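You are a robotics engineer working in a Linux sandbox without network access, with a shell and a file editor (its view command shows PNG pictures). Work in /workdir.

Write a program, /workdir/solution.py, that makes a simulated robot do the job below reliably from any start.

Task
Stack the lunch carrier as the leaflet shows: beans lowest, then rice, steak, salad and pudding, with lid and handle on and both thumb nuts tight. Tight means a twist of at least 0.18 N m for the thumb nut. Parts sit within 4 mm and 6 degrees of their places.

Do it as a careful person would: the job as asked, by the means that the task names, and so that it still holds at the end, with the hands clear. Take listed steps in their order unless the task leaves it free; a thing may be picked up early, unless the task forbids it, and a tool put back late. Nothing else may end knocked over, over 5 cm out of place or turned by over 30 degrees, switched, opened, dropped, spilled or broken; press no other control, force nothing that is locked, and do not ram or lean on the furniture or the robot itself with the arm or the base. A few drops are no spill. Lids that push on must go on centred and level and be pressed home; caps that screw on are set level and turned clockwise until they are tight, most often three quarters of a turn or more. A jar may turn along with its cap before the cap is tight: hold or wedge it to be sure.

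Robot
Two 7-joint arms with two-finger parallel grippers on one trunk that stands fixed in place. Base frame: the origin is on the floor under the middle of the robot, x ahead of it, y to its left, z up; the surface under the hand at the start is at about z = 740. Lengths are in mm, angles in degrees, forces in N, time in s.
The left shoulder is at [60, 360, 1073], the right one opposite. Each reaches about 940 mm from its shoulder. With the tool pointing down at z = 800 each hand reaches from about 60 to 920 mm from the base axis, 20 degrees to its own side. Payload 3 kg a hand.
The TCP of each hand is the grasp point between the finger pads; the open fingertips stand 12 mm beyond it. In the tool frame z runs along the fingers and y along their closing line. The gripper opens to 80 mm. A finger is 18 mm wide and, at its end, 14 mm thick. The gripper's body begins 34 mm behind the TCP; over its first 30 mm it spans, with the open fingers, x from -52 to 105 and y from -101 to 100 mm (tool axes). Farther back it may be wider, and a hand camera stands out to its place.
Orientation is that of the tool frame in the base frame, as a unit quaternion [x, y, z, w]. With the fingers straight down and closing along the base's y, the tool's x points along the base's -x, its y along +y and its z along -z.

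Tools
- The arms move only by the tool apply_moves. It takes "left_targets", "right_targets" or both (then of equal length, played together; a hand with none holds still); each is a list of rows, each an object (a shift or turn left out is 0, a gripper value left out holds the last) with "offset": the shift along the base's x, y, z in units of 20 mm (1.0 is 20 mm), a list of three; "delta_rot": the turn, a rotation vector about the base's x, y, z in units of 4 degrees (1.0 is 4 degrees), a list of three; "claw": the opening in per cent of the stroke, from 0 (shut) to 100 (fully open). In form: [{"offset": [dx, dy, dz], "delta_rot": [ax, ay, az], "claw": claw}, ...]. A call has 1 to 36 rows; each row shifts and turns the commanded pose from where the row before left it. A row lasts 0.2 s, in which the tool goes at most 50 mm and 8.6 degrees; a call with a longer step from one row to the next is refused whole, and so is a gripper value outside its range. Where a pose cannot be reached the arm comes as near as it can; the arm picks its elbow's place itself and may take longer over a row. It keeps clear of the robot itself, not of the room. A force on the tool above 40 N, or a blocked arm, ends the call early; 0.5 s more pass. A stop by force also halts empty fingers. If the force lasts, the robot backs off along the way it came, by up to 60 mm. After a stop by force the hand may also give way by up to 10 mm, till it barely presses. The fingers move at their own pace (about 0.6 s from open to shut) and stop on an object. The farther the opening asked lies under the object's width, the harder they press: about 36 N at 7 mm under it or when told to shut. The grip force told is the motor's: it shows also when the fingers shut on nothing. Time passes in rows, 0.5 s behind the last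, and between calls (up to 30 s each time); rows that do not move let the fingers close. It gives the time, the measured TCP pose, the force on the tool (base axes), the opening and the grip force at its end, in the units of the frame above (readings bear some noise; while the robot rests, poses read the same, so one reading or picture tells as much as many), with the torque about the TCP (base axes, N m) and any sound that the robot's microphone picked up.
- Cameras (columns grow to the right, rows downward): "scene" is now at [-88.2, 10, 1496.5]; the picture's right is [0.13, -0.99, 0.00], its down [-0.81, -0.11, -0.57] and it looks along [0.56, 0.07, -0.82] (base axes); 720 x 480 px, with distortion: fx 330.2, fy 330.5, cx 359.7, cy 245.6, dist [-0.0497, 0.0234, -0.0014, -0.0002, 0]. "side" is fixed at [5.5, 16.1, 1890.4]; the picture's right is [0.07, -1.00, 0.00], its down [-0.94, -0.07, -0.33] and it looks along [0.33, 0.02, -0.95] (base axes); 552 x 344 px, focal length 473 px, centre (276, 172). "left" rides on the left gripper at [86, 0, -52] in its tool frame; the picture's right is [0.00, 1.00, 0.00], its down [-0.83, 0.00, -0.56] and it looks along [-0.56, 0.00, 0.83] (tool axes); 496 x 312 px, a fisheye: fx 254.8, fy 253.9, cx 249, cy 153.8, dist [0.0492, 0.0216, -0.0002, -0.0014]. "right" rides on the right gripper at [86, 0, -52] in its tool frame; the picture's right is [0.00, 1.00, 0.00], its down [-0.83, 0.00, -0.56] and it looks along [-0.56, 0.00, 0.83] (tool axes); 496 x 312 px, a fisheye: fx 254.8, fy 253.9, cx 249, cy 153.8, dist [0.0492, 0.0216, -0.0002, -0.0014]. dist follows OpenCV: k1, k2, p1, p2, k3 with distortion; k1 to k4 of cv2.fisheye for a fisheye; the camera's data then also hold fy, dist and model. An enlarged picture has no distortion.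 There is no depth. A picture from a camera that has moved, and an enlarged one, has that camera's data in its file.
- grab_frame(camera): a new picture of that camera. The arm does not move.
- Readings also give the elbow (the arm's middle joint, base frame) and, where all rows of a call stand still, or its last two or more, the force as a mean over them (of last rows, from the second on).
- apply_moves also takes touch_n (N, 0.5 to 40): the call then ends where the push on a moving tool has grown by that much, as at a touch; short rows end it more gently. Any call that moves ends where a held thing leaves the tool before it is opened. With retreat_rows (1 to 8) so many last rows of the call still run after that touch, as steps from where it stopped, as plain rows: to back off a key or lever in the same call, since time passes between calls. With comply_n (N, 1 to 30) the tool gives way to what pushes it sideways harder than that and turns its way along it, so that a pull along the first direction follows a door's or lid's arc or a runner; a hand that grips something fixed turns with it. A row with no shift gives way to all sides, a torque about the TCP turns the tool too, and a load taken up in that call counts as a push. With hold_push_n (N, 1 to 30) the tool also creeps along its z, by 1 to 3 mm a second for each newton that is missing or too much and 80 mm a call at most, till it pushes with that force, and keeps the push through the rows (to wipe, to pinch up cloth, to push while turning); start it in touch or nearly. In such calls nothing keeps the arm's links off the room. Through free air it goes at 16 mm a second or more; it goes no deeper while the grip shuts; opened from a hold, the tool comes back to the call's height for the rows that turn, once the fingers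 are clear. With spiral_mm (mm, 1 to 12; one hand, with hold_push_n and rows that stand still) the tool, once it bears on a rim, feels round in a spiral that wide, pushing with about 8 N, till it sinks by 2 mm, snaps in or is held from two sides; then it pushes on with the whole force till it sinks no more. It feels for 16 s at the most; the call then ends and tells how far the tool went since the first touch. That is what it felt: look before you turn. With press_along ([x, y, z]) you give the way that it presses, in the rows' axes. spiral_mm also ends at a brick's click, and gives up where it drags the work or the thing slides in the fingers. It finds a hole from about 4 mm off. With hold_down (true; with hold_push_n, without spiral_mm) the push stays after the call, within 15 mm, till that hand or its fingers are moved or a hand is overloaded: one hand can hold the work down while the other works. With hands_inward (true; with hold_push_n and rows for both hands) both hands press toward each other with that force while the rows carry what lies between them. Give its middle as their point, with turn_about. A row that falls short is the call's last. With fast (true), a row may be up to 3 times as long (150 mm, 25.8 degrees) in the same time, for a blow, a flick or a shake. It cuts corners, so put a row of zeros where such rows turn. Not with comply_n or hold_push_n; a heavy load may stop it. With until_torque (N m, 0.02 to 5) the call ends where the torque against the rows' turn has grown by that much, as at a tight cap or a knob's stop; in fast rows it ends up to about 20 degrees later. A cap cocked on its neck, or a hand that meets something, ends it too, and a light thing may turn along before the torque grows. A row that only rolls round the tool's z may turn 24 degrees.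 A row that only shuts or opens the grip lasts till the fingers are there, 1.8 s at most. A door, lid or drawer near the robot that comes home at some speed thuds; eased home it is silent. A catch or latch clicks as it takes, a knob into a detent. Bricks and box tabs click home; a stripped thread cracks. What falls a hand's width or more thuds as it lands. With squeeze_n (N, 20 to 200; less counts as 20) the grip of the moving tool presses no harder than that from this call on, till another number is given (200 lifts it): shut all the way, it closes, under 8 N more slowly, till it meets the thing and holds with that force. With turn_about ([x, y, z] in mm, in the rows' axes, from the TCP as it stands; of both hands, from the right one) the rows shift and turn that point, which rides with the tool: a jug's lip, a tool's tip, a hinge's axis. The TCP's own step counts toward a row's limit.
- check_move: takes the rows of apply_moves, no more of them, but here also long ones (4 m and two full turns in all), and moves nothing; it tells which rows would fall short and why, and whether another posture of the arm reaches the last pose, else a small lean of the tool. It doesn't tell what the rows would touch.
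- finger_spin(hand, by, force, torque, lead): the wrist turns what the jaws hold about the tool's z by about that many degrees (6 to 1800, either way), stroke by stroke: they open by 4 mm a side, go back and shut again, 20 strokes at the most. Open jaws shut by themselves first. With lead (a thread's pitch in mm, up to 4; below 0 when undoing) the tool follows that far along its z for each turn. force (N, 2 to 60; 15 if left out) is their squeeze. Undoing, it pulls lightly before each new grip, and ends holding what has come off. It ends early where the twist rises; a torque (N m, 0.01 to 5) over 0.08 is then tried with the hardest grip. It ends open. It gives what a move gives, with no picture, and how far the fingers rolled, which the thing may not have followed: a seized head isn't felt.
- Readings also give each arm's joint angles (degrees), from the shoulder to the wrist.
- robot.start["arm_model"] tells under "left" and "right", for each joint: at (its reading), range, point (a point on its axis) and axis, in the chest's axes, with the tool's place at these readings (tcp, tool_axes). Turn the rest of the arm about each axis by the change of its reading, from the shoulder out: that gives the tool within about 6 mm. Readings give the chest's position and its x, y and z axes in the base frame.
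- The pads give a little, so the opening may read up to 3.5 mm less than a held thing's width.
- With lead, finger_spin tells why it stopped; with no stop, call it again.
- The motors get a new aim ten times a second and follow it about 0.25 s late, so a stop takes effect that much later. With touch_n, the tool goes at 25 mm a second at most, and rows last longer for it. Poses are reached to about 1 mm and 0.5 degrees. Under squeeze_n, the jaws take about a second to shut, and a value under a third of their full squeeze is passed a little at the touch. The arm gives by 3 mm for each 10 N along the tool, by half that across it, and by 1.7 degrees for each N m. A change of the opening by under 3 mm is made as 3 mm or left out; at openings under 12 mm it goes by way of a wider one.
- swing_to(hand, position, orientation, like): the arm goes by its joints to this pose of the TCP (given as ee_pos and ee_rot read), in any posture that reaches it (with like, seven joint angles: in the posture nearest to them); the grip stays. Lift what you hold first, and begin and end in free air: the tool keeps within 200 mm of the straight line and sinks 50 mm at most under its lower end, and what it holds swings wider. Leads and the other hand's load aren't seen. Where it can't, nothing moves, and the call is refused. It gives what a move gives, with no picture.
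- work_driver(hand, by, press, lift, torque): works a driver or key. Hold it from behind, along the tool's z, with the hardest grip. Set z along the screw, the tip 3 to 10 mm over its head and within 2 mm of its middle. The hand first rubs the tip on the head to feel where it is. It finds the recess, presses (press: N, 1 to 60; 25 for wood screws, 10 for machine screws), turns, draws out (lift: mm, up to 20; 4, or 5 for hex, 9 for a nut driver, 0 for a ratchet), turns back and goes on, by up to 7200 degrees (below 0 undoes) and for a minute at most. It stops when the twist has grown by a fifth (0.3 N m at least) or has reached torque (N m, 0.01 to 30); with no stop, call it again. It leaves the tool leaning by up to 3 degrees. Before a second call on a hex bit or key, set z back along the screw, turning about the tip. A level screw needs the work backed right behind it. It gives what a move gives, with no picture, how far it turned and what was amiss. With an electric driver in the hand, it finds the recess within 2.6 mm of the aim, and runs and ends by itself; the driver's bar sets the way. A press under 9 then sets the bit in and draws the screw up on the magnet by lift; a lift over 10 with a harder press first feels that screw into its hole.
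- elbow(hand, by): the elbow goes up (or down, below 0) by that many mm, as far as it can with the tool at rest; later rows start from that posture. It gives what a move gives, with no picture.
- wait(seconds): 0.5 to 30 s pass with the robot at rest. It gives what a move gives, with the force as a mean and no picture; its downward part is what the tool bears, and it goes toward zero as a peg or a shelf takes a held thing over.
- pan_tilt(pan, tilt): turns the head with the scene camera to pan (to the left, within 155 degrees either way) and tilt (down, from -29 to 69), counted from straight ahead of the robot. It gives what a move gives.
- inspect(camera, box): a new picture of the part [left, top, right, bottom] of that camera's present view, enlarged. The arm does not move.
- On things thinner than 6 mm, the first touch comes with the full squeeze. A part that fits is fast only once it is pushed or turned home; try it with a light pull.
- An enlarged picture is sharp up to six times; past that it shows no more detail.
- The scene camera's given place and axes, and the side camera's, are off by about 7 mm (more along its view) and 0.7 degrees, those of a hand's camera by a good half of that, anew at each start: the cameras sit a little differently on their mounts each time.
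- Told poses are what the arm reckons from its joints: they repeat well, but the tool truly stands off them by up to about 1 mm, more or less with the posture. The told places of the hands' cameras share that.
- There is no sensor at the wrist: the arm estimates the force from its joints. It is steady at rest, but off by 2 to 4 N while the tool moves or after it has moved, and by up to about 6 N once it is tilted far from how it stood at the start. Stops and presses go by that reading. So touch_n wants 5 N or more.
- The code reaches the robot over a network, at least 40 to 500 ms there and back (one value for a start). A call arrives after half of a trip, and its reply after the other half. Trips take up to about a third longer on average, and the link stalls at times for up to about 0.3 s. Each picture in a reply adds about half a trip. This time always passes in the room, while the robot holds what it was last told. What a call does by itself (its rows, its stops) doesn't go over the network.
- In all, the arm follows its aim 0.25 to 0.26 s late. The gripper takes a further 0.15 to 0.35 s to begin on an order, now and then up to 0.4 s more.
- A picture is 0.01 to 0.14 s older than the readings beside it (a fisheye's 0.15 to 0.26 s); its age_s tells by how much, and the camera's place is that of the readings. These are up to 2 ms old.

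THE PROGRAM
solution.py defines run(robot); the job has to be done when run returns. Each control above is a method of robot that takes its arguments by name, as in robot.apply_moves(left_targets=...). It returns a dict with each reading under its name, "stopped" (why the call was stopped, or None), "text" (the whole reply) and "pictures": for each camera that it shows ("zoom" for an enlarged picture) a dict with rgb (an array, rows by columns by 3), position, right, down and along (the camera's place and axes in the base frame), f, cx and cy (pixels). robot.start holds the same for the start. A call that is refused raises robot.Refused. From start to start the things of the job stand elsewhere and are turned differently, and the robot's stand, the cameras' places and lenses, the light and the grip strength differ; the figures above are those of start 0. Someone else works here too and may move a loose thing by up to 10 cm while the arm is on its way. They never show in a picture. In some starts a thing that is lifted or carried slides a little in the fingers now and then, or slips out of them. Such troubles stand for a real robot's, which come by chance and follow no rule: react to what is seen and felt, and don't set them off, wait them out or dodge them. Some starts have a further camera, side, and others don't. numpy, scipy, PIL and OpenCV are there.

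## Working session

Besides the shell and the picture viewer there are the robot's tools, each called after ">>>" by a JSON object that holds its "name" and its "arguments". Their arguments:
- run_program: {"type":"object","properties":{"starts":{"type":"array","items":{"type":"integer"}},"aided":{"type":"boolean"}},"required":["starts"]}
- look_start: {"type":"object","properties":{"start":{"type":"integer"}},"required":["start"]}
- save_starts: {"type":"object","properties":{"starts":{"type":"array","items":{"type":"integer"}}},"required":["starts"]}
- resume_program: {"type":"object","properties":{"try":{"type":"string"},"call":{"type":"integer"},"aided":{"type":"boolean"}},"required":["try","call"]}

Start 0 reads:
t: 0.0
left_ee_pos: [589.6, 260.0, 1097.5]
left_ee_rot: [0.001, 1.0, 0.0, 0.0]
left_force: [0.0, 0.0, 0.0]
left_wrist_torque: [0.0, 0.0, 0.0]
left_grip_width: 80.0
left_grip_force: 0.1
left_joint angles: [8.0, -2.6, 2.6, 117.7, 0.1, 64.9, 10.5]
left_elbow: [127.1, 346.9, 1392.1]
right_ee_pos: [562.7, -230.1, 1015.4]
right_ee_rot: [0.001, 1.0, 0.0, 0.0]
right_force: [0.0, 0.0, 0.0]
right_wrist_torque: [0.0, 0.0, 0.0]
right_grip_width: 80.0
right_grip_force: 0.0
right_joint angles: [10.2, -1.1, 4.3, 128.6, 0.1, 52.5, 14.5]
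right_elbow: [134.1, -341.0, 1391.0]
chest position: [0.0, 0.0, 1072.9]
chest axes: [[1.0, -0.0002, 0.0], [0.0002, 1.0, 0.0], [0.0, 0.0, 1.0]]
head pan, tilt: [7.5, 55.3]
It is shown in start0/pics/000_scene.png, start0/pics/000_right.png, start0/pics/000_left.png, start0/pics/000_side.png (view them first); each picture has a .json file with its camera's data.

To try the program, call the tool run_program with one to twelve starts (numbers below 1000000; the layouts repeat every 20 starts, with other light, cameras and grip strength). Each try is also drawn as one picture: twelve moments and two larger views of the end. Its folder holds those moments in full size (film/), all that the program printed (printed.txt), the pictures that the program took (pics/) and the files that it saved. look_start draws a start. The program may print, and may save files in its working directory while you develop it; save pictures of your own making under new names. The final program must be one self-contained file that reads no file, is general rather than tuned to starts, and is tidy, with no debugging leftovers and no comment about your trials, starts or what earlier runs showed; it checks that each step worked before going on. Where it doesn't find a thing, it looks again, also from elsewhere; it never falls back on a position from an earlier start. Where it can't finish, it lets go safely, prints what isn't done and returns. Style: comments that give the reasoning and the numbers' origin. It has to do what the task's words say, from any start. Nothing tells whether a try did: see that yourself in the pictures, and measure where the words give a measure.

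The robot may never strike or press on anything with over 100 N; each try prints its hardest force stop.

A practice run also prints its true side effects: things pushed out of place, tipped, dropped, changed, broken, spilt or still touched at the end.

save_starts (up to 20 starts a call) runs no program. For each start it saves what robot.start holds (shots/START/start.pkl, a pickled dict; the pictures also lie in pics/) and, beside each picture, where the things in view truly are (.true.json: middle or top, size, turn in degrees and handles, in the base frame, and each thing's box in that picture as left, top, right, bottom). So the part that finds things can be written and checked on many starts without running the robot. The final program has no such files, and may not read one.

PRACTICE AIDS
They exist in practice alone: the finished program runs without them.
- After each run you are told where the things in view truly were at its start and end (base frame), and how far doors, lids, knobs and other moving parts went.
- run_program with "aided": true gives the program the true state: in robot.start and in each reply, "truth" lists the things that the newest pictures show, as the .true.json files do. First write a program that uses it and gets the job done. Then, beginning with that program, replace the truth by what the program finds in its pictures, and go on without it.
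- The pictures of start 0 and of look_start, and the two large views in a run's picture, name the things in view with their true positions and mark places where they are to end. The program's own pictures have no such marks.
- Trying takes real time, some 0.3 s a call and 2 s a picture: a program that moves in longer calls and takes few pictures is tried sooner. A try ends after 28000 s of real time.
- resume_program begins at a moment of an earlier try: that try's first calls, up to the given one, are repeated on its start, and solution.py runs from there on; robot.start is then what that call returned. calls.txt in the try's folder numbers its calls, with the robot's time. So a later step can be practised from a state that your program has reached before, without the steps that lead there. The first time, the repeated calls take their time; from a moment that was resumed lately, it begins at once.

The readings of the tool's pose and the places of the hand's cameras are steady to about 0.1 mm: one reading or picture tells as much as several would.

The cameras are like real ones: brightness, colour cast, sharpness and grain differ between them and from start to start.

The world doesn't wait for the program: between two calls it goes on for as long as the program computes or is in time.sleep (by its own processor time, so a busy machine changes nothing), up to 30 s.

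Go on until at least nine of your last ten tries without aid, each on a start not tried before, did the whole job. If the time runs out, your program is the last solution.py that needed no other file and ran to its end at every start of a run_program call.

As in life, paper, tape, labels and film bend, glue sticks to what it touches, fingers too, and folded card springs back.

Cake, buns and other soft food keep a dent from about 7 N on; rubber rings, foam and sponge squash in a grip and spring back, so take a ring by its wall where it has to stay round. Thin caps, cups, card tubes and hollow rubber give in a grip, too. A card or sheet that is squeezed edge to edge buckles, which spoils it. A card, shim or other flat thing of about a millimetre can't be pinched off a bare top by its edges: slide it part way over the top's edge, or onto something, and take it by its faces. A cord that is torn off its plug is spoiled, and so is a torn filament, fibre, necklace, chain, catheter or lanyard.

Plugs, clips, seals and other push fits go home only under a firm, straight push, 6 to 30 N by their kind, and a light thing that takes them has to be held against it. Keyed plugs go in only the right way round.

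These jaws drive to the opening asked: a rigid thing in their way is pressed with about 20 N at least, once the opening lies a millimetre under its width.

```bash
cd /workdir; ls -laR . | head -60; nproc; free -g; python3 -c "import cv2, numpy, scipy; print(cv2.__version__, numpy.__version__, scipy.__version__)"
```

```text
.:
total 16
drwxr-xr-x  4 agent agent 4096 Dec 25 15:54 .
drwxr-xr-x 22 root  root  4096 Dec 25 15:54 ..
drwxr-xr-x  2 agent agent 4096 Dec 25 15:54 pics
drwxr-xr-x  3 agent agent 4096 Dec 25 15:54 start0

./pics:
total 8
drwxr-xr-x 2 agent agent 4096 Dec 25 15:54 .
drwxr-xr-x 4 agent agent 4096 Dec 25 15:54 ..

./start0:
total 12
drwxr-xr-x 3 agent agent 4096 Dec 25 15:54 .
drwxr-xr-x 4 agent agent 4096 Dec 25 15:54 ..
drwxr-xr-x 2 agent agent 4096 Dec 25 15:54 pics

./start0/pics:
total 1268
drwxr-xr-x 2 agent agent   4096 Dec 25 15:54 .
drwxr-xr-x 3 agent agent   4096 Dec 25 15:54 ..
-rw-r--r-- 1 agent agent    270 Jan  1  1970 000_left.json
-rw-r--r-- 1 agent agent 203373 Jan  1  1970 000_left.png
-rw-r--r-- 1 agent agent    273 Jan  1  1970 000_right.json
-rw-r--r-- 1 agent agent 238041 Jan  1  1970 000_right.png
-rw-r--r-- 1 agent agent    273 Jan  1  1970 000_scene.json
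-rw-r--r-- 1 agent agent 478773 Jan  1  1970 000_scene.png
-rw-r--r-- 1 agent agent    192 Jan  1  1970 000_side.json
-rw-r--r-- 1 agent agent 345337 Jan  1  1970 000_side.png
2
               total        used        free      shared  buff/cache   available
Mem:               3           0           3           0           0           3
Swap:              0           0           0
4.12.0 2.3.5 1.16.1
```

View /workdir/start0/pics/000_scene.png

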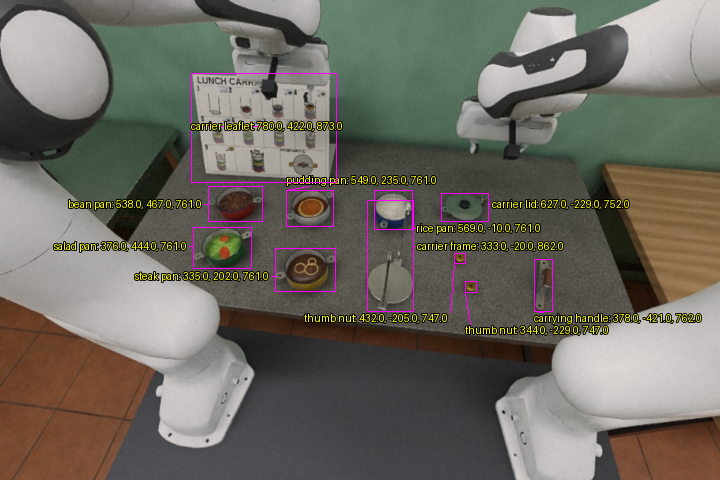

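View /workdir/start0/pics/000_right.png

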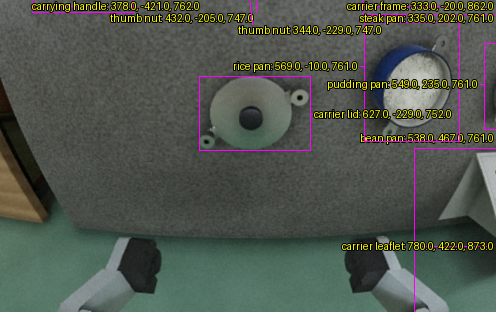

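View /workdir/start0/pics/000_left.png

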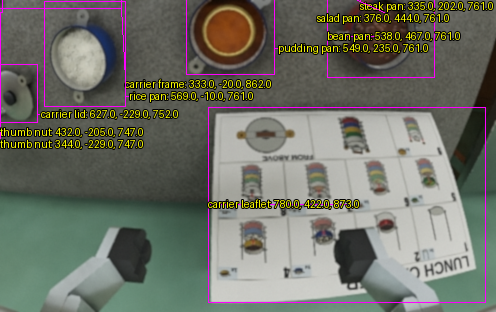

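View /workdir/start0/pics/000_side.png

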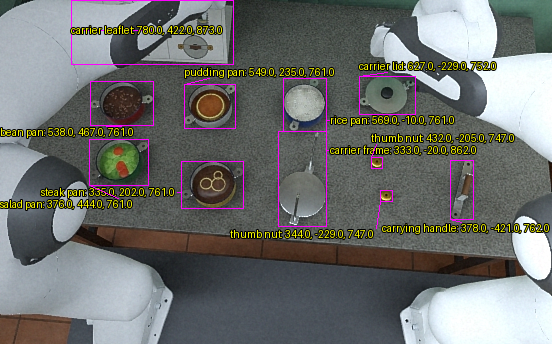

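>>> {"name": "save_starts", "arguments": {"starts": [0,1,2,3,4,5,6,7,8,9,10,11,12,13,14,15,16,17,18,19]}}

```text
shots/0: start.pkl, pics/000_scene.true.json, pics/000_right.true.json, pics/000_left.true.json, pics/000_side.true.json
shots/1: start.pkl, pics/000_scene.true.json, pics/000_right.true.json, pics/000_left.true.json, pics/000_side.true.json
shots/2: start.pkl, pics/000_scene.true.json, pics/000_right.true.json, pics/000_left.true.json, pics/000_side.true.json
shots/3: start.pkl, pics/000_scene.true.json, pics/000_right.true.json, pics/000_left.true.json, pics/000_side.true.json
shots/4: start.pkl, pics/000_scene.true.json, pics/000_right.true.json, pics/000_left.true.json, pics/000_side.true.json
shots/5: start.pkl, pics/000_scene.true.json, pics/000_right.true.json, pics/000_left.true.json, pics/000_side.true.json
shots/6: start.pkl, pics/000_scene.true.json, pics/000_right.true.json, pics/000_left.true.json, pics/000_side.true.json
shots/7: start.pkl, pics/000_scene.true.json, pics/000_right.true.json, pics/000_left.true.json, pics/000_side.true.json
shots/8: start.pkl, pics/000_scene.true.json, pics/000_right.true.json, pics/000_left.true.json, pics/000_side.true.json
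shots/9: start.pkl, pics/000_scene.true.json, pics/000_right.true.json, pics/000_left.true.json, pics/000_side.true.json
shots/10: start.pkl, pics/000_scene.true.json, pics/000_right.true.json, pics/000_left.true.json, pics/000_side.true.json
shots/11: start.pkl, pics/000_scene.true.json, pics/000_right.true.json, pics/000_left.true.json, pics/000_side.true.json
shots/12: start.pkl, pics/000_scene.true.json, pics/000_right.true.json, pics/000_left.true.json, pics/000_side.true.json
shots/13: start.pkl, pics/000_scene.true.json, pics/000_right.true.json, pics/000_left.true.json, pics/000_side.true.json
shots/14: start.pkl, pics/000_scene.true.json, pics/000_right.true.json, pics/000_left.true.json, pics/000_side.true.json
shots/15: start.pkl, pics/000_scene.true.json, pics/000_right.true.json, pics/000_left.true.json, pics/000_side.true.json
shots/16: start.pkl, pics/000_scene.true.json, pics/000_right.true.json, pics/000_left.true.json, pics/000_side.true.json
shots/17: start.pkl, pics/000_scene.true.json, pics/000_right.true.json, pics/000_left.true.json, pics/000_side.true.json
shots/18: start.pkl, pics/000_scene.true.json, pics/000_right.true.json, pics/000_left.true.json, pics/000_side.true.json
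shots/19: start.pkl, pics/000_scene.true.json, pics/000_right.true.json, pics/000_left.true.json, pics/000_side.true.json
```

```bash
cd /workdir; cat start0/pics/*.json; ls -R shots | head -40
```

```text
{"position": [502.9, 259.6, 1149.4], "right": [0.0018, 1.0, -0.0014], "down": [0.826, -0.0008, 0.5637], "along": [0.5637, -0.0021, -0.826], "f": 254.8, "cx": 249.0, "cy": 153.8, "fy": 253.9, "dist": [0.0492, 0.0216, -0.0002, -0.0014], "model": "fisheye", "age_s": 0.236}{"position": [477.0, -230.3, 1067.3], "right": [0.0015, 1.0, -0.0016], "down": [0.8265, -0.0005, 0.5631], "along": [0.5631, -0.0021, -0.8265], "f": 254.8, "cx": 249.0, "cy": 153.8, "fy": 253.9, "dist": [0.0492, 0.0216, -0.0002, -0.0014], "model": "fisheye", "age_s": 0.217}{"position": [-88.2, 10.0, 1496.5], "right": [0.1303, -0.9915, 0.0], "down": [-0.815, -0.1071, -0.5695], "along": [0.5646, 0.0742, -0.822], "f": 330.2, "cx": 359.7, "cy": 245.6, "fy": 330.5, "dist": [-0.0497, 0.0234, -0.0014, -0.0002, 0], "model": "radial", "age_s": 0.026}{"position": [5.5, 16.1, 1890.4], "right": [0.0736, -0.9973, 0.0], "down": [-0.9428, -0.0696, -0.3259], "along": [0.3251, 0.024, -0.9454], "f": 472.6, "cx": 276.0, "cy": 172.0, "age_s": 0.023}shots:
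0
1
10
11
12
13
14
15
16
17
18
19
2
3
4
5
6
7
8
9

shots/0:
pics
start.pkl

shots/0/pics:
000_left.json
000_left.png
000_left.true.json
000_right.json
000_right.png
000_right.true.json
000_scene.json
000_scene.png
000_scene.true.json
000_side.json
000_side.png
000_side.true.json
```

```bash
cd /workdir; python3 -c "
import json,pickle
d=json.load(open('shots/0/pics/000_scene.true.json'))
for x in (d if isinstance(d,list) else d.items()): print(x)
s=pickle.load(open('shots/0/start.pkl','rb'))
for k,v in s.items():
    if k=='pictures':
        for c,p in v.items(): print(c,{a:(b if a!='rgb' else b.shape) for a,b in p.items()})
    else: print(k,repr(v))
"
```

```text
('time_s', 0.0)
('things', [{'name': 'carrier frame', 'centre': [333.0, -20.0, 862.0], 'size': [162.0, 120.0, 244.0], 'yaw': 167.0, 'tilt': 0, 'foot_top_z': [740.0, 984.0], 'box': [367, 200, 413, 311]}, {'name': 'bean pan', 'centre': [538.0, 467.0, 761.0], 'size': [162.0, 111.0, 42.0], 'yaw': -79.0, 'tilt': 0, 'foot_top_z': [740.0, 782.0], 'box': [208, 186, 262, 221]}, {'name': 'rice pan', 'centre': [569.0, -10.0, 761.0], 'size': [162.0, 111.0, 42.0], 'yaw': -19.0, 'tilt': 0, 'foot_top_z': [740.0, 782.0], 'box': [374, 190, 412, 229]}, {'name': 'steak pan', 'centre': [335.0, 202.0, 761.0], 'size': [162.0, 111.0, 42.0], 'yaw': -61.0, 'tilt': 0, 'foot_top_z': [740.0, 782.0], 'box': [275, 248, 335, 291]}, {'name': 'salad pan', 'centre': [376.0, 444.0, 761.0], 'size': [162.0, 111.0, 42.0], 'yaw': -52.0, 'tilt': 0, 'foot_top_z': [740.0, 782.0], 'box': [193, 227, 251, 268]}, {'name': 'pudding pan', 'centre': [549.0, 235.0, 761.0], 'size': [162.0, 111.0, 42.0], 'yaw': -45.0, 'tilt': 0, 'foot_top_z': [740.0, 782.0], 'box': [286, 190, 333, 226]}, {'name': 'carrier lid', 'centre': [627.0, -229.0, 752.0], 'size': [162.0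, 112.0, 24.0], 'yaw': 118.0, 'tilt': 0, 'foot_top_z': [740.0, 764.0], 'box': [441, 193, 488, 221]}, {'name': 'carrying handle', 'centre': [378.0, -421.0, 762.0], 'size': [162.0, 22.0, 44.0], 'yaw': -16.0, 'tilt': 0, 'foot_top_z': [740.0, 784.0], 'box': [534, 259, 552, 311]}, {'name': 'thumb nut', 'centre': [432.0, -205.0, 747.0], 'size': [27.0, 27.0, 14.0], 'yaw': 55.0, 'tilt': 0, 'foot_top_z': [740.0, 754.0], 'box': [454, 253, 465, 263]}, {'name': 'thumb nut', 'centre': [344.0, -229.0, 747.0], 'size': [27.0, 27.0, 14.0], 'yaw': -172.0, 'tilt': 0, 'foot_top_z': [740.0, 754.0], 'box': [465, 281, 476, 292]}, {'name': 'carrier leaflet', 'centre': [780.0, 422.0, 873.0], 'size': [420.0, 193.0, 265.0], 'yaw': -88.0, 'tilt': 0, 'foot_top_z': [740.0, 1005.0], 'box': [191, 73, 336, 182]}])
stopped None
text 't: 0.0\nleft_ee_pos: [589.6, 260.0, 1097.5]\nleft_ee_rot: [0.001, 1.0, 0.0, 0.0]\nleft_force: [0.0, 0.0, 0.0]\nleft_wrist_torque: [0.0, 0.0, 0.0]\nleft_grip_width: 80.0\nleft_grip_force: 0.1\nleft_joint angles: [8.0, -2.6, 2.6, 117.7, 0.1, 64.9, 10.5]\nleft_elbow: [127.1, 346.9, 1392.1]\nright_ee_pos: [562.7, -230.1, 1015.4]\nright_ee_rot: [0.001, 1.0, 0.0, 0.0]\nright_force: [0.0, 0.0, 0.0]\nright_wrist_torque: [0.0, 0.0, 0.0]\nright_grip_width: 80.0\nright_grip_force: 0.0\nright_joint angles: [10.2, -1.1, 4.3, 128.6, 0.1, 52.5, 14.5]\nright_elbow: [134.1, -341.0, 1391.0]\nchest position: [0.0, 0.0, 1072.9]\nchest axes: [[1.0, -0.0002, 0.0], [0.0002, 1.0, 0.0], [0.0, 0.0, 1.0]]\nhead pan, tilt: [7.5, 55.3]'
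t 0.0
left_ee_pos [589.6, 260.0, 1097.5]
left_ee_rot [0.001, 1.0, 0.0, 0.0]
left_force [0.0, 0.0, 0.0]
left_wrist_torque [0.0, 0.0, 0.0]
left_grip_width 80.0
left_grip_force 0.1
left_joint angles [8.0, -2.6, 2.6, 117.7, 0.1, 64.9, 10.5]
left_elbow [127.1, 346.9, 1392.1]
right_ee_pos [562.7, -230.1, 1015.4]
right_ee_rot [0.001, 1.0, 0.0, 0.0]
right_force [0.0, 0.0, 0.0]
right_wrist_torque [0.0, 0.0, 0.0]
right_grip_width 80.0
right_grip_force 0.0
right_joint angles [10.2, -1.1, 4.3, 128.6, 0.1, 52.5, 14.5]
right_elbow [134.1, -341.0, 1391.0]
chest position [0.0, 0.0, 1072.9]
chest axes [[1.0, -0.0002, 0.0], [0.0002, 1.0, 0.0], [0.0, 0.0, 1.0]]
head pan, tilt [7.5, 55.3]
scene {'position': array([ -88.2,   10. , 1496.5]), 'right': array([ 0.1303, -0.9915,  0.    ]), 'down': array([-0.815 , -0.1071, -0.5695]), 'along': array([ 0.5646,  0.0742, -0.822 ]), 'f': 330.2, 'cx': 359.7, 'cy': 245.6, 'fy': 330.5, 'dist': array([-0.0497,  0.0234, -0.0014, -0.0002,  0.    ]), 'model': 'radial', 'age_s': 0.026, 'rgb': (480, 720, 3)}
right {'position': array([ 477. , -230.3, 1067.3]), 'right': array([ 0.0015,  1.    , -0.0016]), 'down': array([ 8.265e-01, -5.000e-04,  5.631e-01]), 'along': array([ 0.5631, -0.0021, -0.8265]), 'f': 254.8, 'cx': 249.0, 'cy': 153.8, 'fy': 253.9, 'dist': array([ 0.0492,  0.0216, -0.0002, -0.0014]), 'model': 'fisheye', 'age_s': 0.217, 'rgb': (312, 496, 3)}
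left {'position': array([ 502.9,  259.6, 1149.4]), 'right': array([ 0.0018,  1.    , -0.0014]), 'down': array([ 8.260e-01, -8.000e-04,  5.637e-01]), 'along': array([ 0.5637, -0.0021, -0.826 ]), 'f': 254.8, 'cx': 249.0, 'cy': 153.8, 'fy': 253.9, 'dist': array([ 0.0492,  0.0216, -0.0002, -0.0014]), 'model': 'fisheye', 'age_s': 0.236, 'rgb': (312, 496, 3)}
side {'position': array([   5.5,   16.1, 1890.4]), 'right': array([ 0.0736, -0.9973,  0.    ]), 'down': array([-0.9428, -0.0696, -0.3259]), 'along': array([ 0.3251,  0.024 , -0.9454]), 'f': 472.6, 'cx': 276.0, 'cy': 172.0, 'age_s': 0.023, 'rgb': (344, 552, 3)}
arm_model {'left': {'at': [8.0, -2.61, 2.64, 117.68, 0.11, 64.9, 10.53], 'range': [[-164.0, 164.0], [-99.0, 99.0], [-164.0, 164.0], [6.0, 174.0], [-164.0, 164.0], [-33.0, 179.0], [-209.0, 119.0]], 'point': [[60.0, 360.0, 0.0], [60.0, 360.0, 0.0], [45.7, 362.0, 315.7], [126.7, 346.8, 319.4], [503.0, 276.3, 231.4], [503.0, 276.3, 231.4], [589.5, 260.1, 124.5]], 'axis': [[0.0, 0.0, -1.0], [0.1393, 0.9903, 0.0], [0.0452, -0.0063, -0.999], [0.1847, 0.9828, 0.0021], [-0.8904, 0.1664, 0.4237], [0.1839, 0.983, 0.0003], [-0.0006, -0.0002, 1.0]], 'slides': [False, False, False, False, False, False, False], 'tcp': [589.6, 260.1, 24.5], 'tool_axes': [[-1.0, 0.0012, -0.0006], [0.0012, 1.0, 0.0002], [0.0006, 0.0002, -1.0]]}, 'right': {'at': [10.18, -1.13, 4.3, 128.61, 0.12, 52.52, 14.47], 'range': [[-164.0, 164.0], [-99.0, 99.0], [-164.0, 164.0], [6.0, 174.0], [-164.0, 164.0], [-33.0, 179.0], [-209.0, 119.0]], 'point': [[60.0, -360.0, 0.0], [60.0, -360.0, 0.0], [53.9, -361.1, 315.9], [133.7, -340.5, 317.6], [477.4, -252.0, 149.4], [477.4, -252.0, 149.4], [562.7, -230.0, 42.4]], 'axis': [[0.0, 0.0, 1.0], [-0.1768, 0.9843, 0.0], [-0.0194, -0.0035, 0.9998], [-0.2501, 0.9682, -0.0015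], [0.7686, 0.1976, -0.6084], [-0.2488, 0.9686, 0.0002], [-0.0001, 0.0002, -1.0]], 'slides': [False, False, False, False, False, False, False], 'tcp': [562.7, -230.0, -57.6], 'tool_axes': [[-1.0, 0.001, 0.0001], [0.001, 1.0, 0.0002], [-0.0001, 0.0002, -1.0]]}}
```

```bash
cd /workdir; python3 -c "
import json,pickle
for i in range(20):
    d=json.load(open(f'shots/{i}/pics/000_scene.true.json'))
    s=pickle.load(open(f'shots/{i}/start.pkl','rb'))
    print('--',i,s['left_ee_pos'],s['right_ee_pos'],s['chest position'],s['head pan, tilt'],list(s['pictures']), s['pictures']['scene']['position'], s['pictures']['scene']['f'],s['pictures']['left']['f'], s['arm_model']['left']['point'][0])
    print('   '+'; '.join(f\"{t['name'].replace('carrier ','').replace(' pan','')} {int(t['centre'][0])},{int(t['centre'][1])},{int(t['foot_top_z'][0])} y{int(t['yaw'])}\" for t in d['things']))
    print('   ',sorted(set(tuple(t['size']) for t in d['things'])))
"
```

```text
-- 0 [589.6, 260.0, 1097.5] [562.7, -230.1, 1015.4] [0.0, 0.0, 1072.9] [7.5, 55.3] ['scene', 'right', 'left', 'side'] [ -88.2   10.  1496.5] 330.2 254.8 [60.0, 360.0, 0.0]
   frame 333,-20,740 y167; bean 538,467,740 y-79; rice 569,-10,740 y-19; steak 335,202,740 y-61; salad 376,444,740 y-52; pudding 549,235,740 y-45; lid 627,-229,740 y118; carrying handle 378,-421,740 y-16; thumb nut 432,-205,740 y55; thumb nut 344,-229,740 y-172; leaflet 780,422,740 y-88
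    [(27.0, 27.0, 14.0), (162.0, 22.0, 44.0), (162.0, 111.0, 42.0), (162.0, 112.0, 24.0), (162.0, 120.0, 244.0), (420.0, 193.0, 265.0)]
-- 1 [406.0, 61.3, 1086.6] [443.1, -315.4, 1036.8] [-0.1, 0.0, 1073.0] [-2.1, 52.3] ['scene', 'right', 'left', 'side'] [ -84.2   -3.  1500.7] 385.3 254.8 [60.0, 360.0, 0.0]
   frame 505,-50,740 y-90; bean 636,275,740 y155; rice 584,-284,740 y172; steak 329,89,740 y67; salad 395,303,740 y-66; pudding 708,-91,740 y15; lid 366,-322,740 y-100; carrying handle 563,-435,740 y-168; thumb nut 368,-89,740 y165; thumb nut 397,-479,740 y-83
    [(27.0, 27.0, 14.0), (162.0, 22.0, 44.0), (162.0, 111.0, 42.0), (162.0, 112.0, 24.0), (162.0, 120.0, 244.0)]
-- 2 [662.5, 192.3, 1017.2] [483.0, -200.7, 1011.6] [0.1, -0.0, 1073.2] [7.7, 53.2] ['scene', 'right', 'left', 'side'] [ -85.9   10.6 1499.3] 331.3 254.8 [60.0, 360.0, 0.0]
   frame 455,100,740 y-90; bean 554,509,740 y-52; rice 619,-112,740 y-118; steak 306,127,740 y-80; salad 356,391,740 y98; pudding 530,290,740 y-60; lid 635,-338,740 y-172; carrying handle 359,-154,740 y13; thumb nut 342,-261,740 y92; thumb nut 316,-377,740 y79; leaflet 769,489,740 y-91
    [(27.0, 27.0, 14.0), (162.0, 22.0, 44.0), (162.0, 111.0, 42.0), (162.0, 112.0, 24.0), (162.0, 120.0, 244.0), (420.0, 193.0, 265.0)]
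-- 3 [578.7, 144.8, 1042.5] [547.6, -345.0, 1025.8] [-0.0, 0.0, 1073.0] [4.5, 50.2] ['scene', 'right', 'left', 'side'] [ -82.2    6.5 1503.6] 352.2 254.8 [60.0, 360.0, 0.0]
   frame 637,13,740 y113; bean 518,463,740 y-96; rice 555,-188,740 y158; steak 302,-63,740 y90; salad 318,333,740 y-75; pudding 512,229,740 y-56; lid 630,-420,740 y-126; carrying handle 459,23,740 y-66; thumb nut 410,-284,740 y-100; thumb nut 339,-336,740 y-96; leaflet 755,451,740 y-94
    [(27.0, 27.0, 14.0), (162.0, 22.0, 44.0), (162.0, 111.0, 42.0), (162.0, 112.0, 24.0), (162.0, 120.0, 244.0), (420.0, 193.0, 265.0)]
-- 4 [585.5, 230.3, 1044.0] [669.3, -185.4, 1082.1] [-0.1, 0.0, 1073.1] [13.0, 52.7] ['scene', 'right', 'left', 'side'] [ -86.7   17.9 1500.1] 339.8 254.8 [60.0, 360.0, 0.0]
   frame 473,84,740 y-97; bean 546,574,740 y-135; rice 546,-151,740 y-172; steak 369,287,740 y-59; salad 326,523,740 y108; pudding 557,300,740 y-2; lid 438,-326,740 y34; carrying handle 330,-9,740 y-102; thumb nut 414,-105,740 y147; thumb nut 400,-169,740 y-150; leaflet 776,451,740 y-90
    [(27.0, 27.0, 14.0), (162.0, 22.0, 44.0), (162.0, 111.0, 42.0), (162.0, 112.0, 24.0), (162.0, 120.0, 244.0), (420.0, 193.0, 265.0)]
-- 5 [590.9, 348.7, 1088.8] [534.4, -144.9, 1083.4] [0.0, -0.0, 1073.0] [14.0, 55.9] ['scene', 'right', 'left', 'side'] [ -90.5   18.4 1495.8] 327.0 254.8 [60.0, 360.0, 0.0]
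   frame 323,114,740 y-135; bean 571,481,740 y-6; rice 510,55,740 y-79; steak 364,360,740 y55; salad 350,613,740 y-33; pudding 598,252,740 y90; lid 458,-387,740 y7; carrying handle 374,-162,740 y-170; thumb nut 271,-222,740 y-120; thumb nut 301,-42,740 y-106; leaflet 774,493,740 y-89
    [(27.0, 27.0, 14.0), (162.0, 22.0, 44.0), (162.0, 111.0, 42.0), (162.0, 112.0, 24.0), (162.0, 120.0, 244.0), (420.0, 193.0, 265.0)]
-- 6 [649.4, 214.1, 1062.1] [552.1, -306.6, 1029.8] [-0.1, 0.1, 1073.0] [11.8, 52.6] ['scene', 'right', 'left', 'side'] [ -86.1   16.3 1500.3] 312.5 254.8 [60.0, 360.0, 0.0]
   frame 501,21,740 y-85; bean 632,468,740 y111; rice 735,-30,740 y-128; steak 380,258,740 y162; salad 446,448,740 y91; pudding 563,229,740 y-78; lid 605,-246,740 y68; carrying handle 335,44,740 y-36; thumb nut 472,-291,740 y118; thumb nut 343,-186,740 y145; leaflet 842,337,740 y-89
    [(27.0, 27.0, 14.0), (162.0, 22.0, 44.0), (162.0, 111.0, 42.0), (162.0, 112.0, 24.0), (162.0, 120.0, 244.0), (420.0, 193.0, 265.0)]
-- 7 [593.6, 108.8, 1078.1] [529.0, -278.6, 1052.6] [0.1, 0.1, 1073.0] [5.0, 48.8] ['scene', 'right', 'left', 'side'] [ -80.8    7.2 1505.6] 284.9 254.8 [60.0, 360.0, 0.0]
   frame 592,45,740 y-171; bean 596,529,740 y-13; rice 604,-184,740 y75; steak 387,123,740 y125; salad 389,433,740 y-91; pudding 589,281,740 y-48; lid 701,-417,740 y-52; carrying handle 437,-96,740 y97; thumb nut 343,-381,740 y-131; thumb nut 485,-311,740 y9; leaflet 806,398,740 y-88
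    [(27.0, 27.0, 14.0), (162.0, 22.0, 44.0), (162.0, 111.0, 42.0), (162.0, 112.0, 24.0), (162.0, 120.0, 244.0), (420.0, 193.0, 265.0)]
-- 8 [548.9, 211.1, 1035.6] [491.1, -196.1, 1039.8] [0.2, -0.0, 1072.9] [7.4, 53.9] ['scene', 'right', 'left', 'side'] [ -86.6   10.1 1498.4] 329.3 254.8 [60.0, 360.0, 0.0]
   frame 455,50,740 y-90; bean 569,513,740 y-66; rice 634,-111,740 y148; steak 290,273,740 y16; salad 396,491,740 y-99; pudding 479,245,740 y-75; lid 413,-404,740 y-178; carrying handle 486,-159,740 y-90; thumb nut 386,-81,740 y15; thumb nut 278,-272,740 y53; leaflet 791,406,740 y-89
    [(27.0, 27.0, 14.0), (162.0, 22.0, 44.0), (162.0, 111.0, 42.0), (162.0, 112.0, 24.0), (162.0, 120.0, 244.0), (420.0, 193.0, 265.0)]
-- 9 [614.6, 312.6, 1091.7] [631.7, -291.8, 1021.2] [-0.1, -0.1, 1073.1] [6.1, 45.7] ['scene', 'right', 'left', 'side'] [ -78.1    9.2 1510.2] 304.7 254.8 [60.0, 360.0, 0.0]
   frame 688,52,740 y177; bean 649,512,740 y-42; rice 786,-130,740 y112; steak 567,283,740 y-96; salad 459,502,740 y72; pudding 724,259,740 y-75; lid 778,-388,740 y128; carrying handle 477,-237,740 y169; thumb nut 508,-24,740 y-165; thumb nut 603,-182,740 y-41; leaflet 923,409,740 y-90
    [(27.0, 27.0, 14.0), (162.0, 22.0, 44.0), (162.0, 111.0, 42.0), (162.0, 112.0, 24.0), (162.0, 120.0, 244.0), (420.0, 193.0, 265.0)]
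-- 10 [630.2, 110.7, 993.7] [552.7, -371.7, 992.0] [-0.2, 0.1, 1072.9] [-3.3, 49.6] ['scene', 'right', 'left', 'side'] [ -81.5   -4.8 1504.5] 283.2 254.8 [60.0, 360.0, 0.0]
   frame 497,-37,740 y178; bean 614,331,740 y-53; rice 702,-149,740 y-63; steak 427,148,740 y-64; salad 443,372,740 y-89; pudding 622,140,740 y5; lid 510,-316,740 y78; carrying handle 726,-434,740 y153; thumb nut 596,-537,740 y76; thumb nut 483,-166,740 y-26; leaflet 894,283,740 y-92
    [(27.0, 27.0, 14.0), (162.0, 22.0, 44.0), (162.0, 111.0, 42.0), (162.0, 112.0, 24.0), (162.0, 120.0, 244.0), (420.0, 193.0, 265.0)]
-- 11 [516.5, 77.4, 993.7] [501.5, -330.0, 1089.3] [-0.0, -0.0, 1073.0] [-2.7, 49.6] ['scene', 'right', 'left', 'side'] [ -81.5   -4.  1504.4] 361.4 254.8 [60.0, 360.0, 0.0]
   frame 457,-119,740 y-158; bean 686,377,740 y-20; rice 701,-121,740 y142; steak 450,124,740 y-67; salad 444,335,740 y-52; pudding 637,183,740 y-78; lid 635,-543,740 y172; carrying handle 491,-247,740 y174; thumb nut 559,-368,740 y-62; thumb nut 701,-267,740 y-175
    [(27.0, 27.0, 14.0), (162.0, 22.0, 44.0), (162.0, 111.0, 42.0), (162.0, 112.0, 24.0), (162.0, 120.0, 244.0)]
-- 12 [409.0, 32.7, 1048.6] [424.9, -374.6, 1061.5] [-0.0, 0.1, 1072.9] [-2.0, 50.7] ['scene', 'right', 'left', 'side'] [ -82.5   -2.8 1502.9] 340.0 254.8 [60.0, 360.0, 0.0]
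   frame 593,-62,740 y151; bean 549,416,740 y-35; rice 523,-251,740 y89; steak 354,91,740 y-68; salad 322,342,740 y154; pudding 557,146,740 y-66; lid 490,-486,740 y23; carrying handle 356,-148,740 y-77; thumb nut 265,-206,740 y137; thumb nut 268,-347,740 y136
    [(27.0, 27.0, 14.0), (162.0, 22.0, 44.0), (162.0, 111.0, 42.0), (162.0, 112.0, 24.0), (162.0, 120.0, 244.0)]
-- 13 [479.4, 74.3, 1022.6] [449.5, -297.7, 1060.0] [0.1, 0.1, 1073.1] [3.3, 50.7] ['scene', 'right', 'left', 'side'] [ -82.6    4.7 1502.9] 303.9 254.8 [60.0, 360.0, 0.0]
   frame 471,-25,740 y36; bean 544,362,740 y-31; rice 688,-181,740 y-105; steak 379,189,740 y-64; salad 360,386,740 y-74; pudding 556,188,740 y-58; lid 643,-387,740 y-4; carrying handle 365,-396,740 y-80; thumb nut 434,-249,740 y176; thumb nut 509,-267,740 y126; leaflet 772,316,740 y-88
    [(27.0, 27.0, 14.0), (162.0, 22.0, 44.0), (162.0, 111.0, 42.0), (162.0, 112.0, 24.0), (162.0, 120.0, 244.0), (420.0, 193.0, 265.0)]
-- 14 [522.7, 166.1, 1049.3] [489.8, -281.0, 994.5] [0.2, -0.2, 1073.0] [7.4, 46.5] ['scene', 'right', 'left', 'side'] [ -79.   11. 1509.] 343.0 254.8 [60.0, 360.0, 0.0]
   frame 740,39,740 y-170; bean 651,462,740 y-105; rice 608,-118,740 y170; steak 403,196,740 y82; salad 436,476,740 y-125; pudding 627,231,740 y42; lid 598,-364,740 y103; carrying handle 393,-1,740 y46; thumb nut 468,-192,740 y172; thumb nut 394,-169,740 y-151
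    [(27.0, 27.0, 14.0), (162.0, 22.0, 44.0), (162.0, 111.0, 42.0), (162.0, 112.0, 24.0), (162.0, 120.0, 244.0)]
-- 15 [652.5, 41.9, 992.3] [436.6, -533.6, 1037.3] [-0.0, 0.0, 1073.1] [2.4, 52.8] ['scene', 'right', 'left', 'side'] [ -84.8    3.3 1499.9] 294.5 254.8 [60.0, 360.0, 0.0]
   frame 376,-258,740 y104; bean 620,350,740 y-52; rice 675,-236,740 y-92; steak 414,116,740 y-37; salad 418,331,740 y-16; pudding 649,120,740 y-103; lid 578,-401,740 y-2; carrying handle 442,-11,740 y-1; thumb nut 327,-396,740 y170; thumb nut 538,-525,740 y179; leaflet 852,324,740 y-90
    [(27.0, 27.0, 14.0), (162.0, 22.0, 44.0), (162.0, 111.0, 42.0), (162.0, 112.0, 24.0), (162.0, 120.0, 244.0), (420.0, 193.0, 265.0)]
-- 16 [472.4, 321.2, 1063.8] [564.6, -155.2, 1099.8] [-0.0, 0.2, 1072.9] [16.6, 51.9] ['scene', 'right', 'left', 'side'] [ -87.1   23.  1501.2] 375.5 254.8 [60.0, 360.0, 0.0]
   frame 490,163,740 y-178; bean 530,520,740 y-58; rice 655,48,740 y82; steak 370,342,740 y-71; salad 372,551,740 y-37; pudding 530,340,740 y-60; lid 638,-270,740 y-180; carrying handle 470,-57,740 y4; thumb nut 330,-203,740 y126; thumb nut 360,96,740 y-26; leaflet 771,469,740 y-84
    [(27.0, 27.0, 14.0), (162.0, 22.0, 44.0), (162.0, 111.0, 42.0), (162.0, 112.0, 24.0), (162.0, 120.0, 244.0), (420.0, 193.0, 265.0)]
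-- 17 [431.1, 331.3, 1067.9] [646.2, -153.7, 1060.0] [-0.1, 0.1, 1073.0] [11.4, 52.6] ['scene', 'right', 'left', 'side'] [ -86.    15.7 1500.3] 325.9 254.8 [60.0, 360.0, 0.0]
   frame 444,96,740 y-87; bean 565,519,740 y118; rice 641,83,740 y-22; steak 385,290,740 y-63; salad 356,497,740 y-102; pudding 519,312,740 y-75; lid 706,-254,740 y12; carrying handle 437,-92,740 y-74; thumb nut 280,65,740 y49; thumb nut 438,-210,740 y-18; leaflet 783,423,740 y-90
    [(27.0, 27.0, 14.0), (162.0, 22.0, 44.0), (162.0, 111.0, 42.0), (162.0, 112.0, 24.0), (162.0, 120.0, 244.0), (420.0, 193.0, 265.0)]
-- 18 [543.6, 133.5, 996.7] [485.5, -220.6, 1024.1] [-0.0, -0.1, 1072.9] [14.1, 52.4] ['scene', 'right', 'left', 'side'] [ -86.6   19.3 1500.5] 286.8 254.8 [60.0, 360.0, 0.0]
   frame 447,-31,740 y46; bean 630,480,740 y170; rice 746,-6,740 y-63; steak 488,209,740 y-71; salad 424,513,740 y-147; pudding 628,232,740 y-63; lid 653,-315,740 y-46; carrying handle 673,-143,740 y180; thumb nut 513,-321,740 y143; thumb nut 416,-313,740 y-158; leaflet 838,371,740 y-91
    [(27.0, 27.0, 14.0), (162.0, 22.0, 44.0), (162.0, 111.0, 42.0), (162.0, 112.0, 24.0), (162.0, 120.0, 244.0), (420.0, 193.0, 265.0)]
-- 19 [559.9, 364.8, 1008.9] [669.0, -118.1, 1007.4] [0.1, -0.0, 1073.2] [19.0, 53.5] ['scene', 'right', 'left', 'side'] [ -89.7   25.6 1499. ] 283.6 254.8 [60.0, 360.0, 0.0]
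   frame 487,124,740 y-90; bean 612,551,740 y-92; rice 738,90,740 y115; steak 379,314,740 y105; salad 425,579,740 y-84; pudding 587,344,740 y-72; lid 486,-210,740 y-78; carrying handle 340,30,740 y-70; thumb nut 468,-11,740 y-6; thumb nut 349,-231,740 y-98; leaflet 807,538,740 y-84
    [(27.0, 27.0, 14.0), (162.0, 22.0, 44.0), (162.0, 111.0, 42.0), (162.0, 112.0, 24.0), (162.0, 120.0, 244.0), (420.0, 193.0, 265.0)]
```

```bash
cd /workdir; python3 -c "
import cv2,numpy as np
for k in range(2):
    ims=[cv2.imread(f'shots/{i}/pics/000_scene.png') for i in range(k*6,k*6+6)]
    cv2.imwrite(f'pics/m{k}.png',np.vstack([np.hstack(ims[j*2:j*2+2]) for j in range(3)]))
"
```

```text
(no output)
```

View /workdir/pics/m0.png

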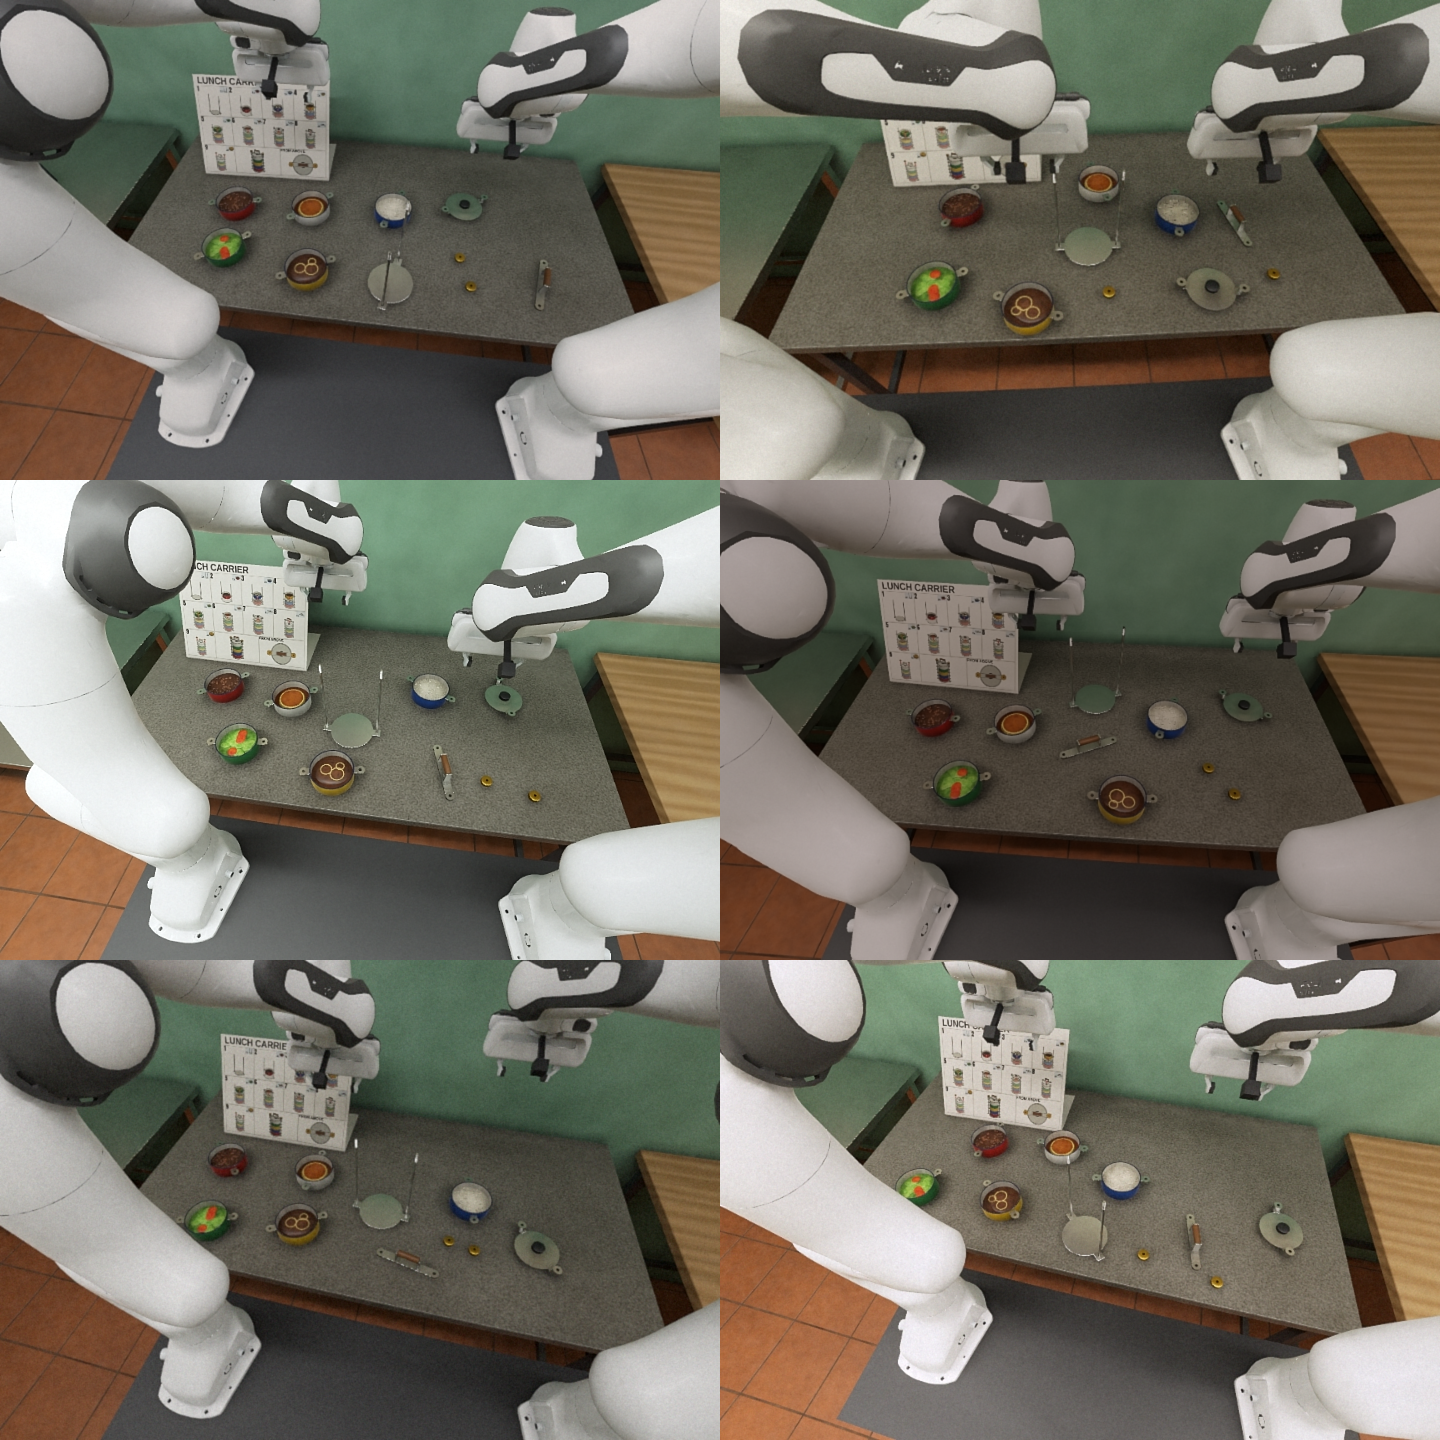

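```bash
cd /workdir; cat > solution.py <<'E'
import numpy as np, time
def run(robot):
    s=robot.start
    for t in s['truth'] if isinstance(s['truth'],list) else s['truth'].items(): print(t)
    def insp(c,b):
        t=time.time()
        r=robot.inspect(camera=c,box=b)
        print(r['text']); print({k:{a:(b if a!='rgb' else b.shape) for a,b in p.items()} for k,p in r['pictures'].items()}, time.time()-t)
    insp('scene',[150,95,320,220])
    insp('scene',[150,100,235,160])
    insp('scene',[230,100,315,160])
    insp('scene',[160,160,245,215])
    insp('scene',[230,160,315,215])
    insp('scene',[330,135,430,245])
    insp('scene',[330,240,410,290])
    insp('scene',[360,285,440,350])
    insp('scene',[490,200,560,250])
    insp('scene',[470,275,540,325])
    t=time.time()
    r=robot.apply_moves(left_targets=[{"offset":[0,0,0.5]}])
    print(r['text'], list(r.keys()), list(r['pictures'].keys()), time.time()-t)
    r=robot.check_move(left_targets=[{"offset":[0,-30,-10]}])
    print(r)
    r=robot.wait(seconds=0.5)
    print(r)
E
```

```text
(no output)
```

>>> {"name": "run_program", "arguments": {"starts": [3], "aided": true}}

```text
start 3: the program ran to its end; ended at 8 s after 13 calls; force stops 0; side effects: none; picture: runs/002_start3/film.png
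truly, at the start (base frame, mm): carrier frame middle [637.0, 13.0, 862.0], turned 113.0 degrees; bean pan middle [518.0, 463.0, 761.0], turned -96.0 degrees; rice pan middle [555.0, -188.0, 761.0], turned 158.0 degrees; steak pan middle [302.0, -63.0, 761.0], turned 90.0 degrees; salad pan middle [318.0, 333.0, 761.0], turned -75.0 degrees; pudding pan middle [512.0, 229.0, 761.0], turned -56.0 degrees; carrier lid middle [630.0, -420.0, 752.0], turned -126.0 degrees; carrying handle middle [459.0, 23.0, 762.0], turned -66.0 degrees; thumb nut middle [410.0, -284.0, 747.0], turned -100.0 degrees; thumb nut middle [339.0, -336.0, 747.0], turned -96.0 degrees; carrier leaflet middle [755.0, 451.0, 873.0], turned -94.0 degrees
truly, at the end (base frame, mm): carrier frame middle [637.0, 13.0, 862.0], turned 113.0 degrees; bean pan middle [518.0, 463.0, 761.0], turned -96.0 degrees; rice pan middle [555.0, -188.0, 761.0], turned 158.0 degrees; steak pan middle [302.0, -63.0, 761.0], turned 90.0 degrees; salad pan middle [318.0, 333.0, 761.0], turned -75.0 degrees; pudding pan middle [512.0, 229.0, 761.0], turned -56.0 degrees; carrier lid middle [630.0, -420.0, 752.0], turned -126.0 degrees; carrying handle middle [459.0, 23.0, 762.0], turned -66.0 degrees; thumb nut middle [410.0, -284.0, 747.0], turned -100.0 degrees; thumb nut middle [339.0, -336.0, 747.0], turned -96.0 degrees; carrier leaflet middle [755.0, 451.0, 873.0], turned -94.0 degrees
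, [0.0, 0.0, 1.0]]\nhead pan, tilt: [4.5, 50.2]', 't': 7.5, 'left_ee_pos': [578.8, 144.9, 1052.5], 'left_ee_rot': [0.002, 1.0, -0.002, 0.001], 'left_force': [-0.3, 0.1, -0.8], 'left_mean force': [-0.32, -0.02, -0.65], 'left_wrist_torque': [0.01, -0.15, -0.01], 'left_grip_width': 80.0, 'left_grip_force': 0.2, 'left_joint angles': [18.0, 3.3, 4.6, 117.3, -0.2, 59.2, 22.5], 'left_elbow': [153.0, 323.0, 1384.0], 'right_ee_pos': [547.6, -345.0, 1025.8], 'right_ee_rot': [0.001, 1.0, 0.0, 0.001], 'right_force': [0.0, 0.2, 0.1], 'right_mean force': [-0.03, 0.36, -0.03], 'right_wrist_torque': [-0.03, 0.02, 0.01], 'right_grip_width': 80.0, 'right_grip_force': 0.0, 'right_joint angles': [1.2, -7.1, 0.5, 133.9, 0.1, 53.1, 1.8], 'right_elbow': [103.0, -358.1, 1397.0], 'chest position': [-0.0, 0.0, 1073.0], 'chest axes': [[1.0, 0.0, 0.0], [0.0, 1.0, 0.0], [0.0, 0.0, 1.0]], 'head pan, tilt': [4.5, 50.2], 'truth': [{'name': 'carrier frame', 'centre': [637.0, 13.0, 862.0], 'size': [162.0, 120.0, 244.0], 'yaw': 113.0, 'tilt': 0, 'foot_top_z': [740.0, 984.0]}, {'name': 'bean pan', 'centre': [518.0, 463.0, 761.0], 'size': [162.0, 111.0, 42.0], 'yaw': -96.0, 'tilt': 0, 'foot_top_z': [740.0, 782.0]}, {'name': 'rice pan', 'centre': [555.0, -188.0, 761.0], 'size': [162.0, 111.0, 42.0], 'yaw': 158.0, 'tilt': 0, 'foot_top_z': [740.0, 782.0]}, {'name': 'steak pan', 'centre': [302.0, -63.0, 761.0], 'size': [162.0, 111.0, 42.0], 'yaw': 90.0, 'tilt': 0, 'foot_top_z': [740.0, 782.0]}, {'name': 'salad pan', 'centre': [318.0, 333.0, 761.0], 'size': [162.0, 111.0, 42.0], 'yaw': -75.0, 'tilt': 0, 'foot_top_z': [740.0, 782.0]}, {'name': 'pudding pan', 'centre': [512.0, 229.0, 761.0], 'size': [162.0, 111.0, 42.0], 'yaw': -56.0, 'tilt': 0, 'foot_top_z': [740.0, 782.0]}, {'name': 'carrier lid', 'centre': [630.0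, -420.0, 752.0], 'size': [162.0, 112.0, 24.0], 'yaw': -126.0, 'tilt': 0, 'foot_top_z': [740.0, 764.0]}, {'name': 'carrying handle', 'centre': [459.0, 23.0, 762.0], 'size': [162.0, 22.0, 44.0], 'yaw': -66.0, 'tilt': 0, 'foot_top_z': [740.0, 784.0]}, {'name': 'thumb nut', 'centre': [410.0, -284.0, 747.0], 'size': [27.0, 27.0, 14.0], 'yaw': -100.0, 'tilt': 0, 'foot_top_z': [740.0, 754.0]}, {'name': 'thumb nut', 'centre': [339.0, -336.0, 747.0], 'size': [27.0, 27.0, 14.0], 'yaw': -96.0, 'tilt': 0, 'foot_top_z': [740.0, 754.0]}, {'name': 'carrier leaflet', 'centre': [755.0, 451.0, 873.0], 'size': [420.0, 193.0, 265.0], 'yaw': -94.0, 'tilt': 0, 'foot_top_z': [740.0, 1005.0]}], 'pictures': {}}
```

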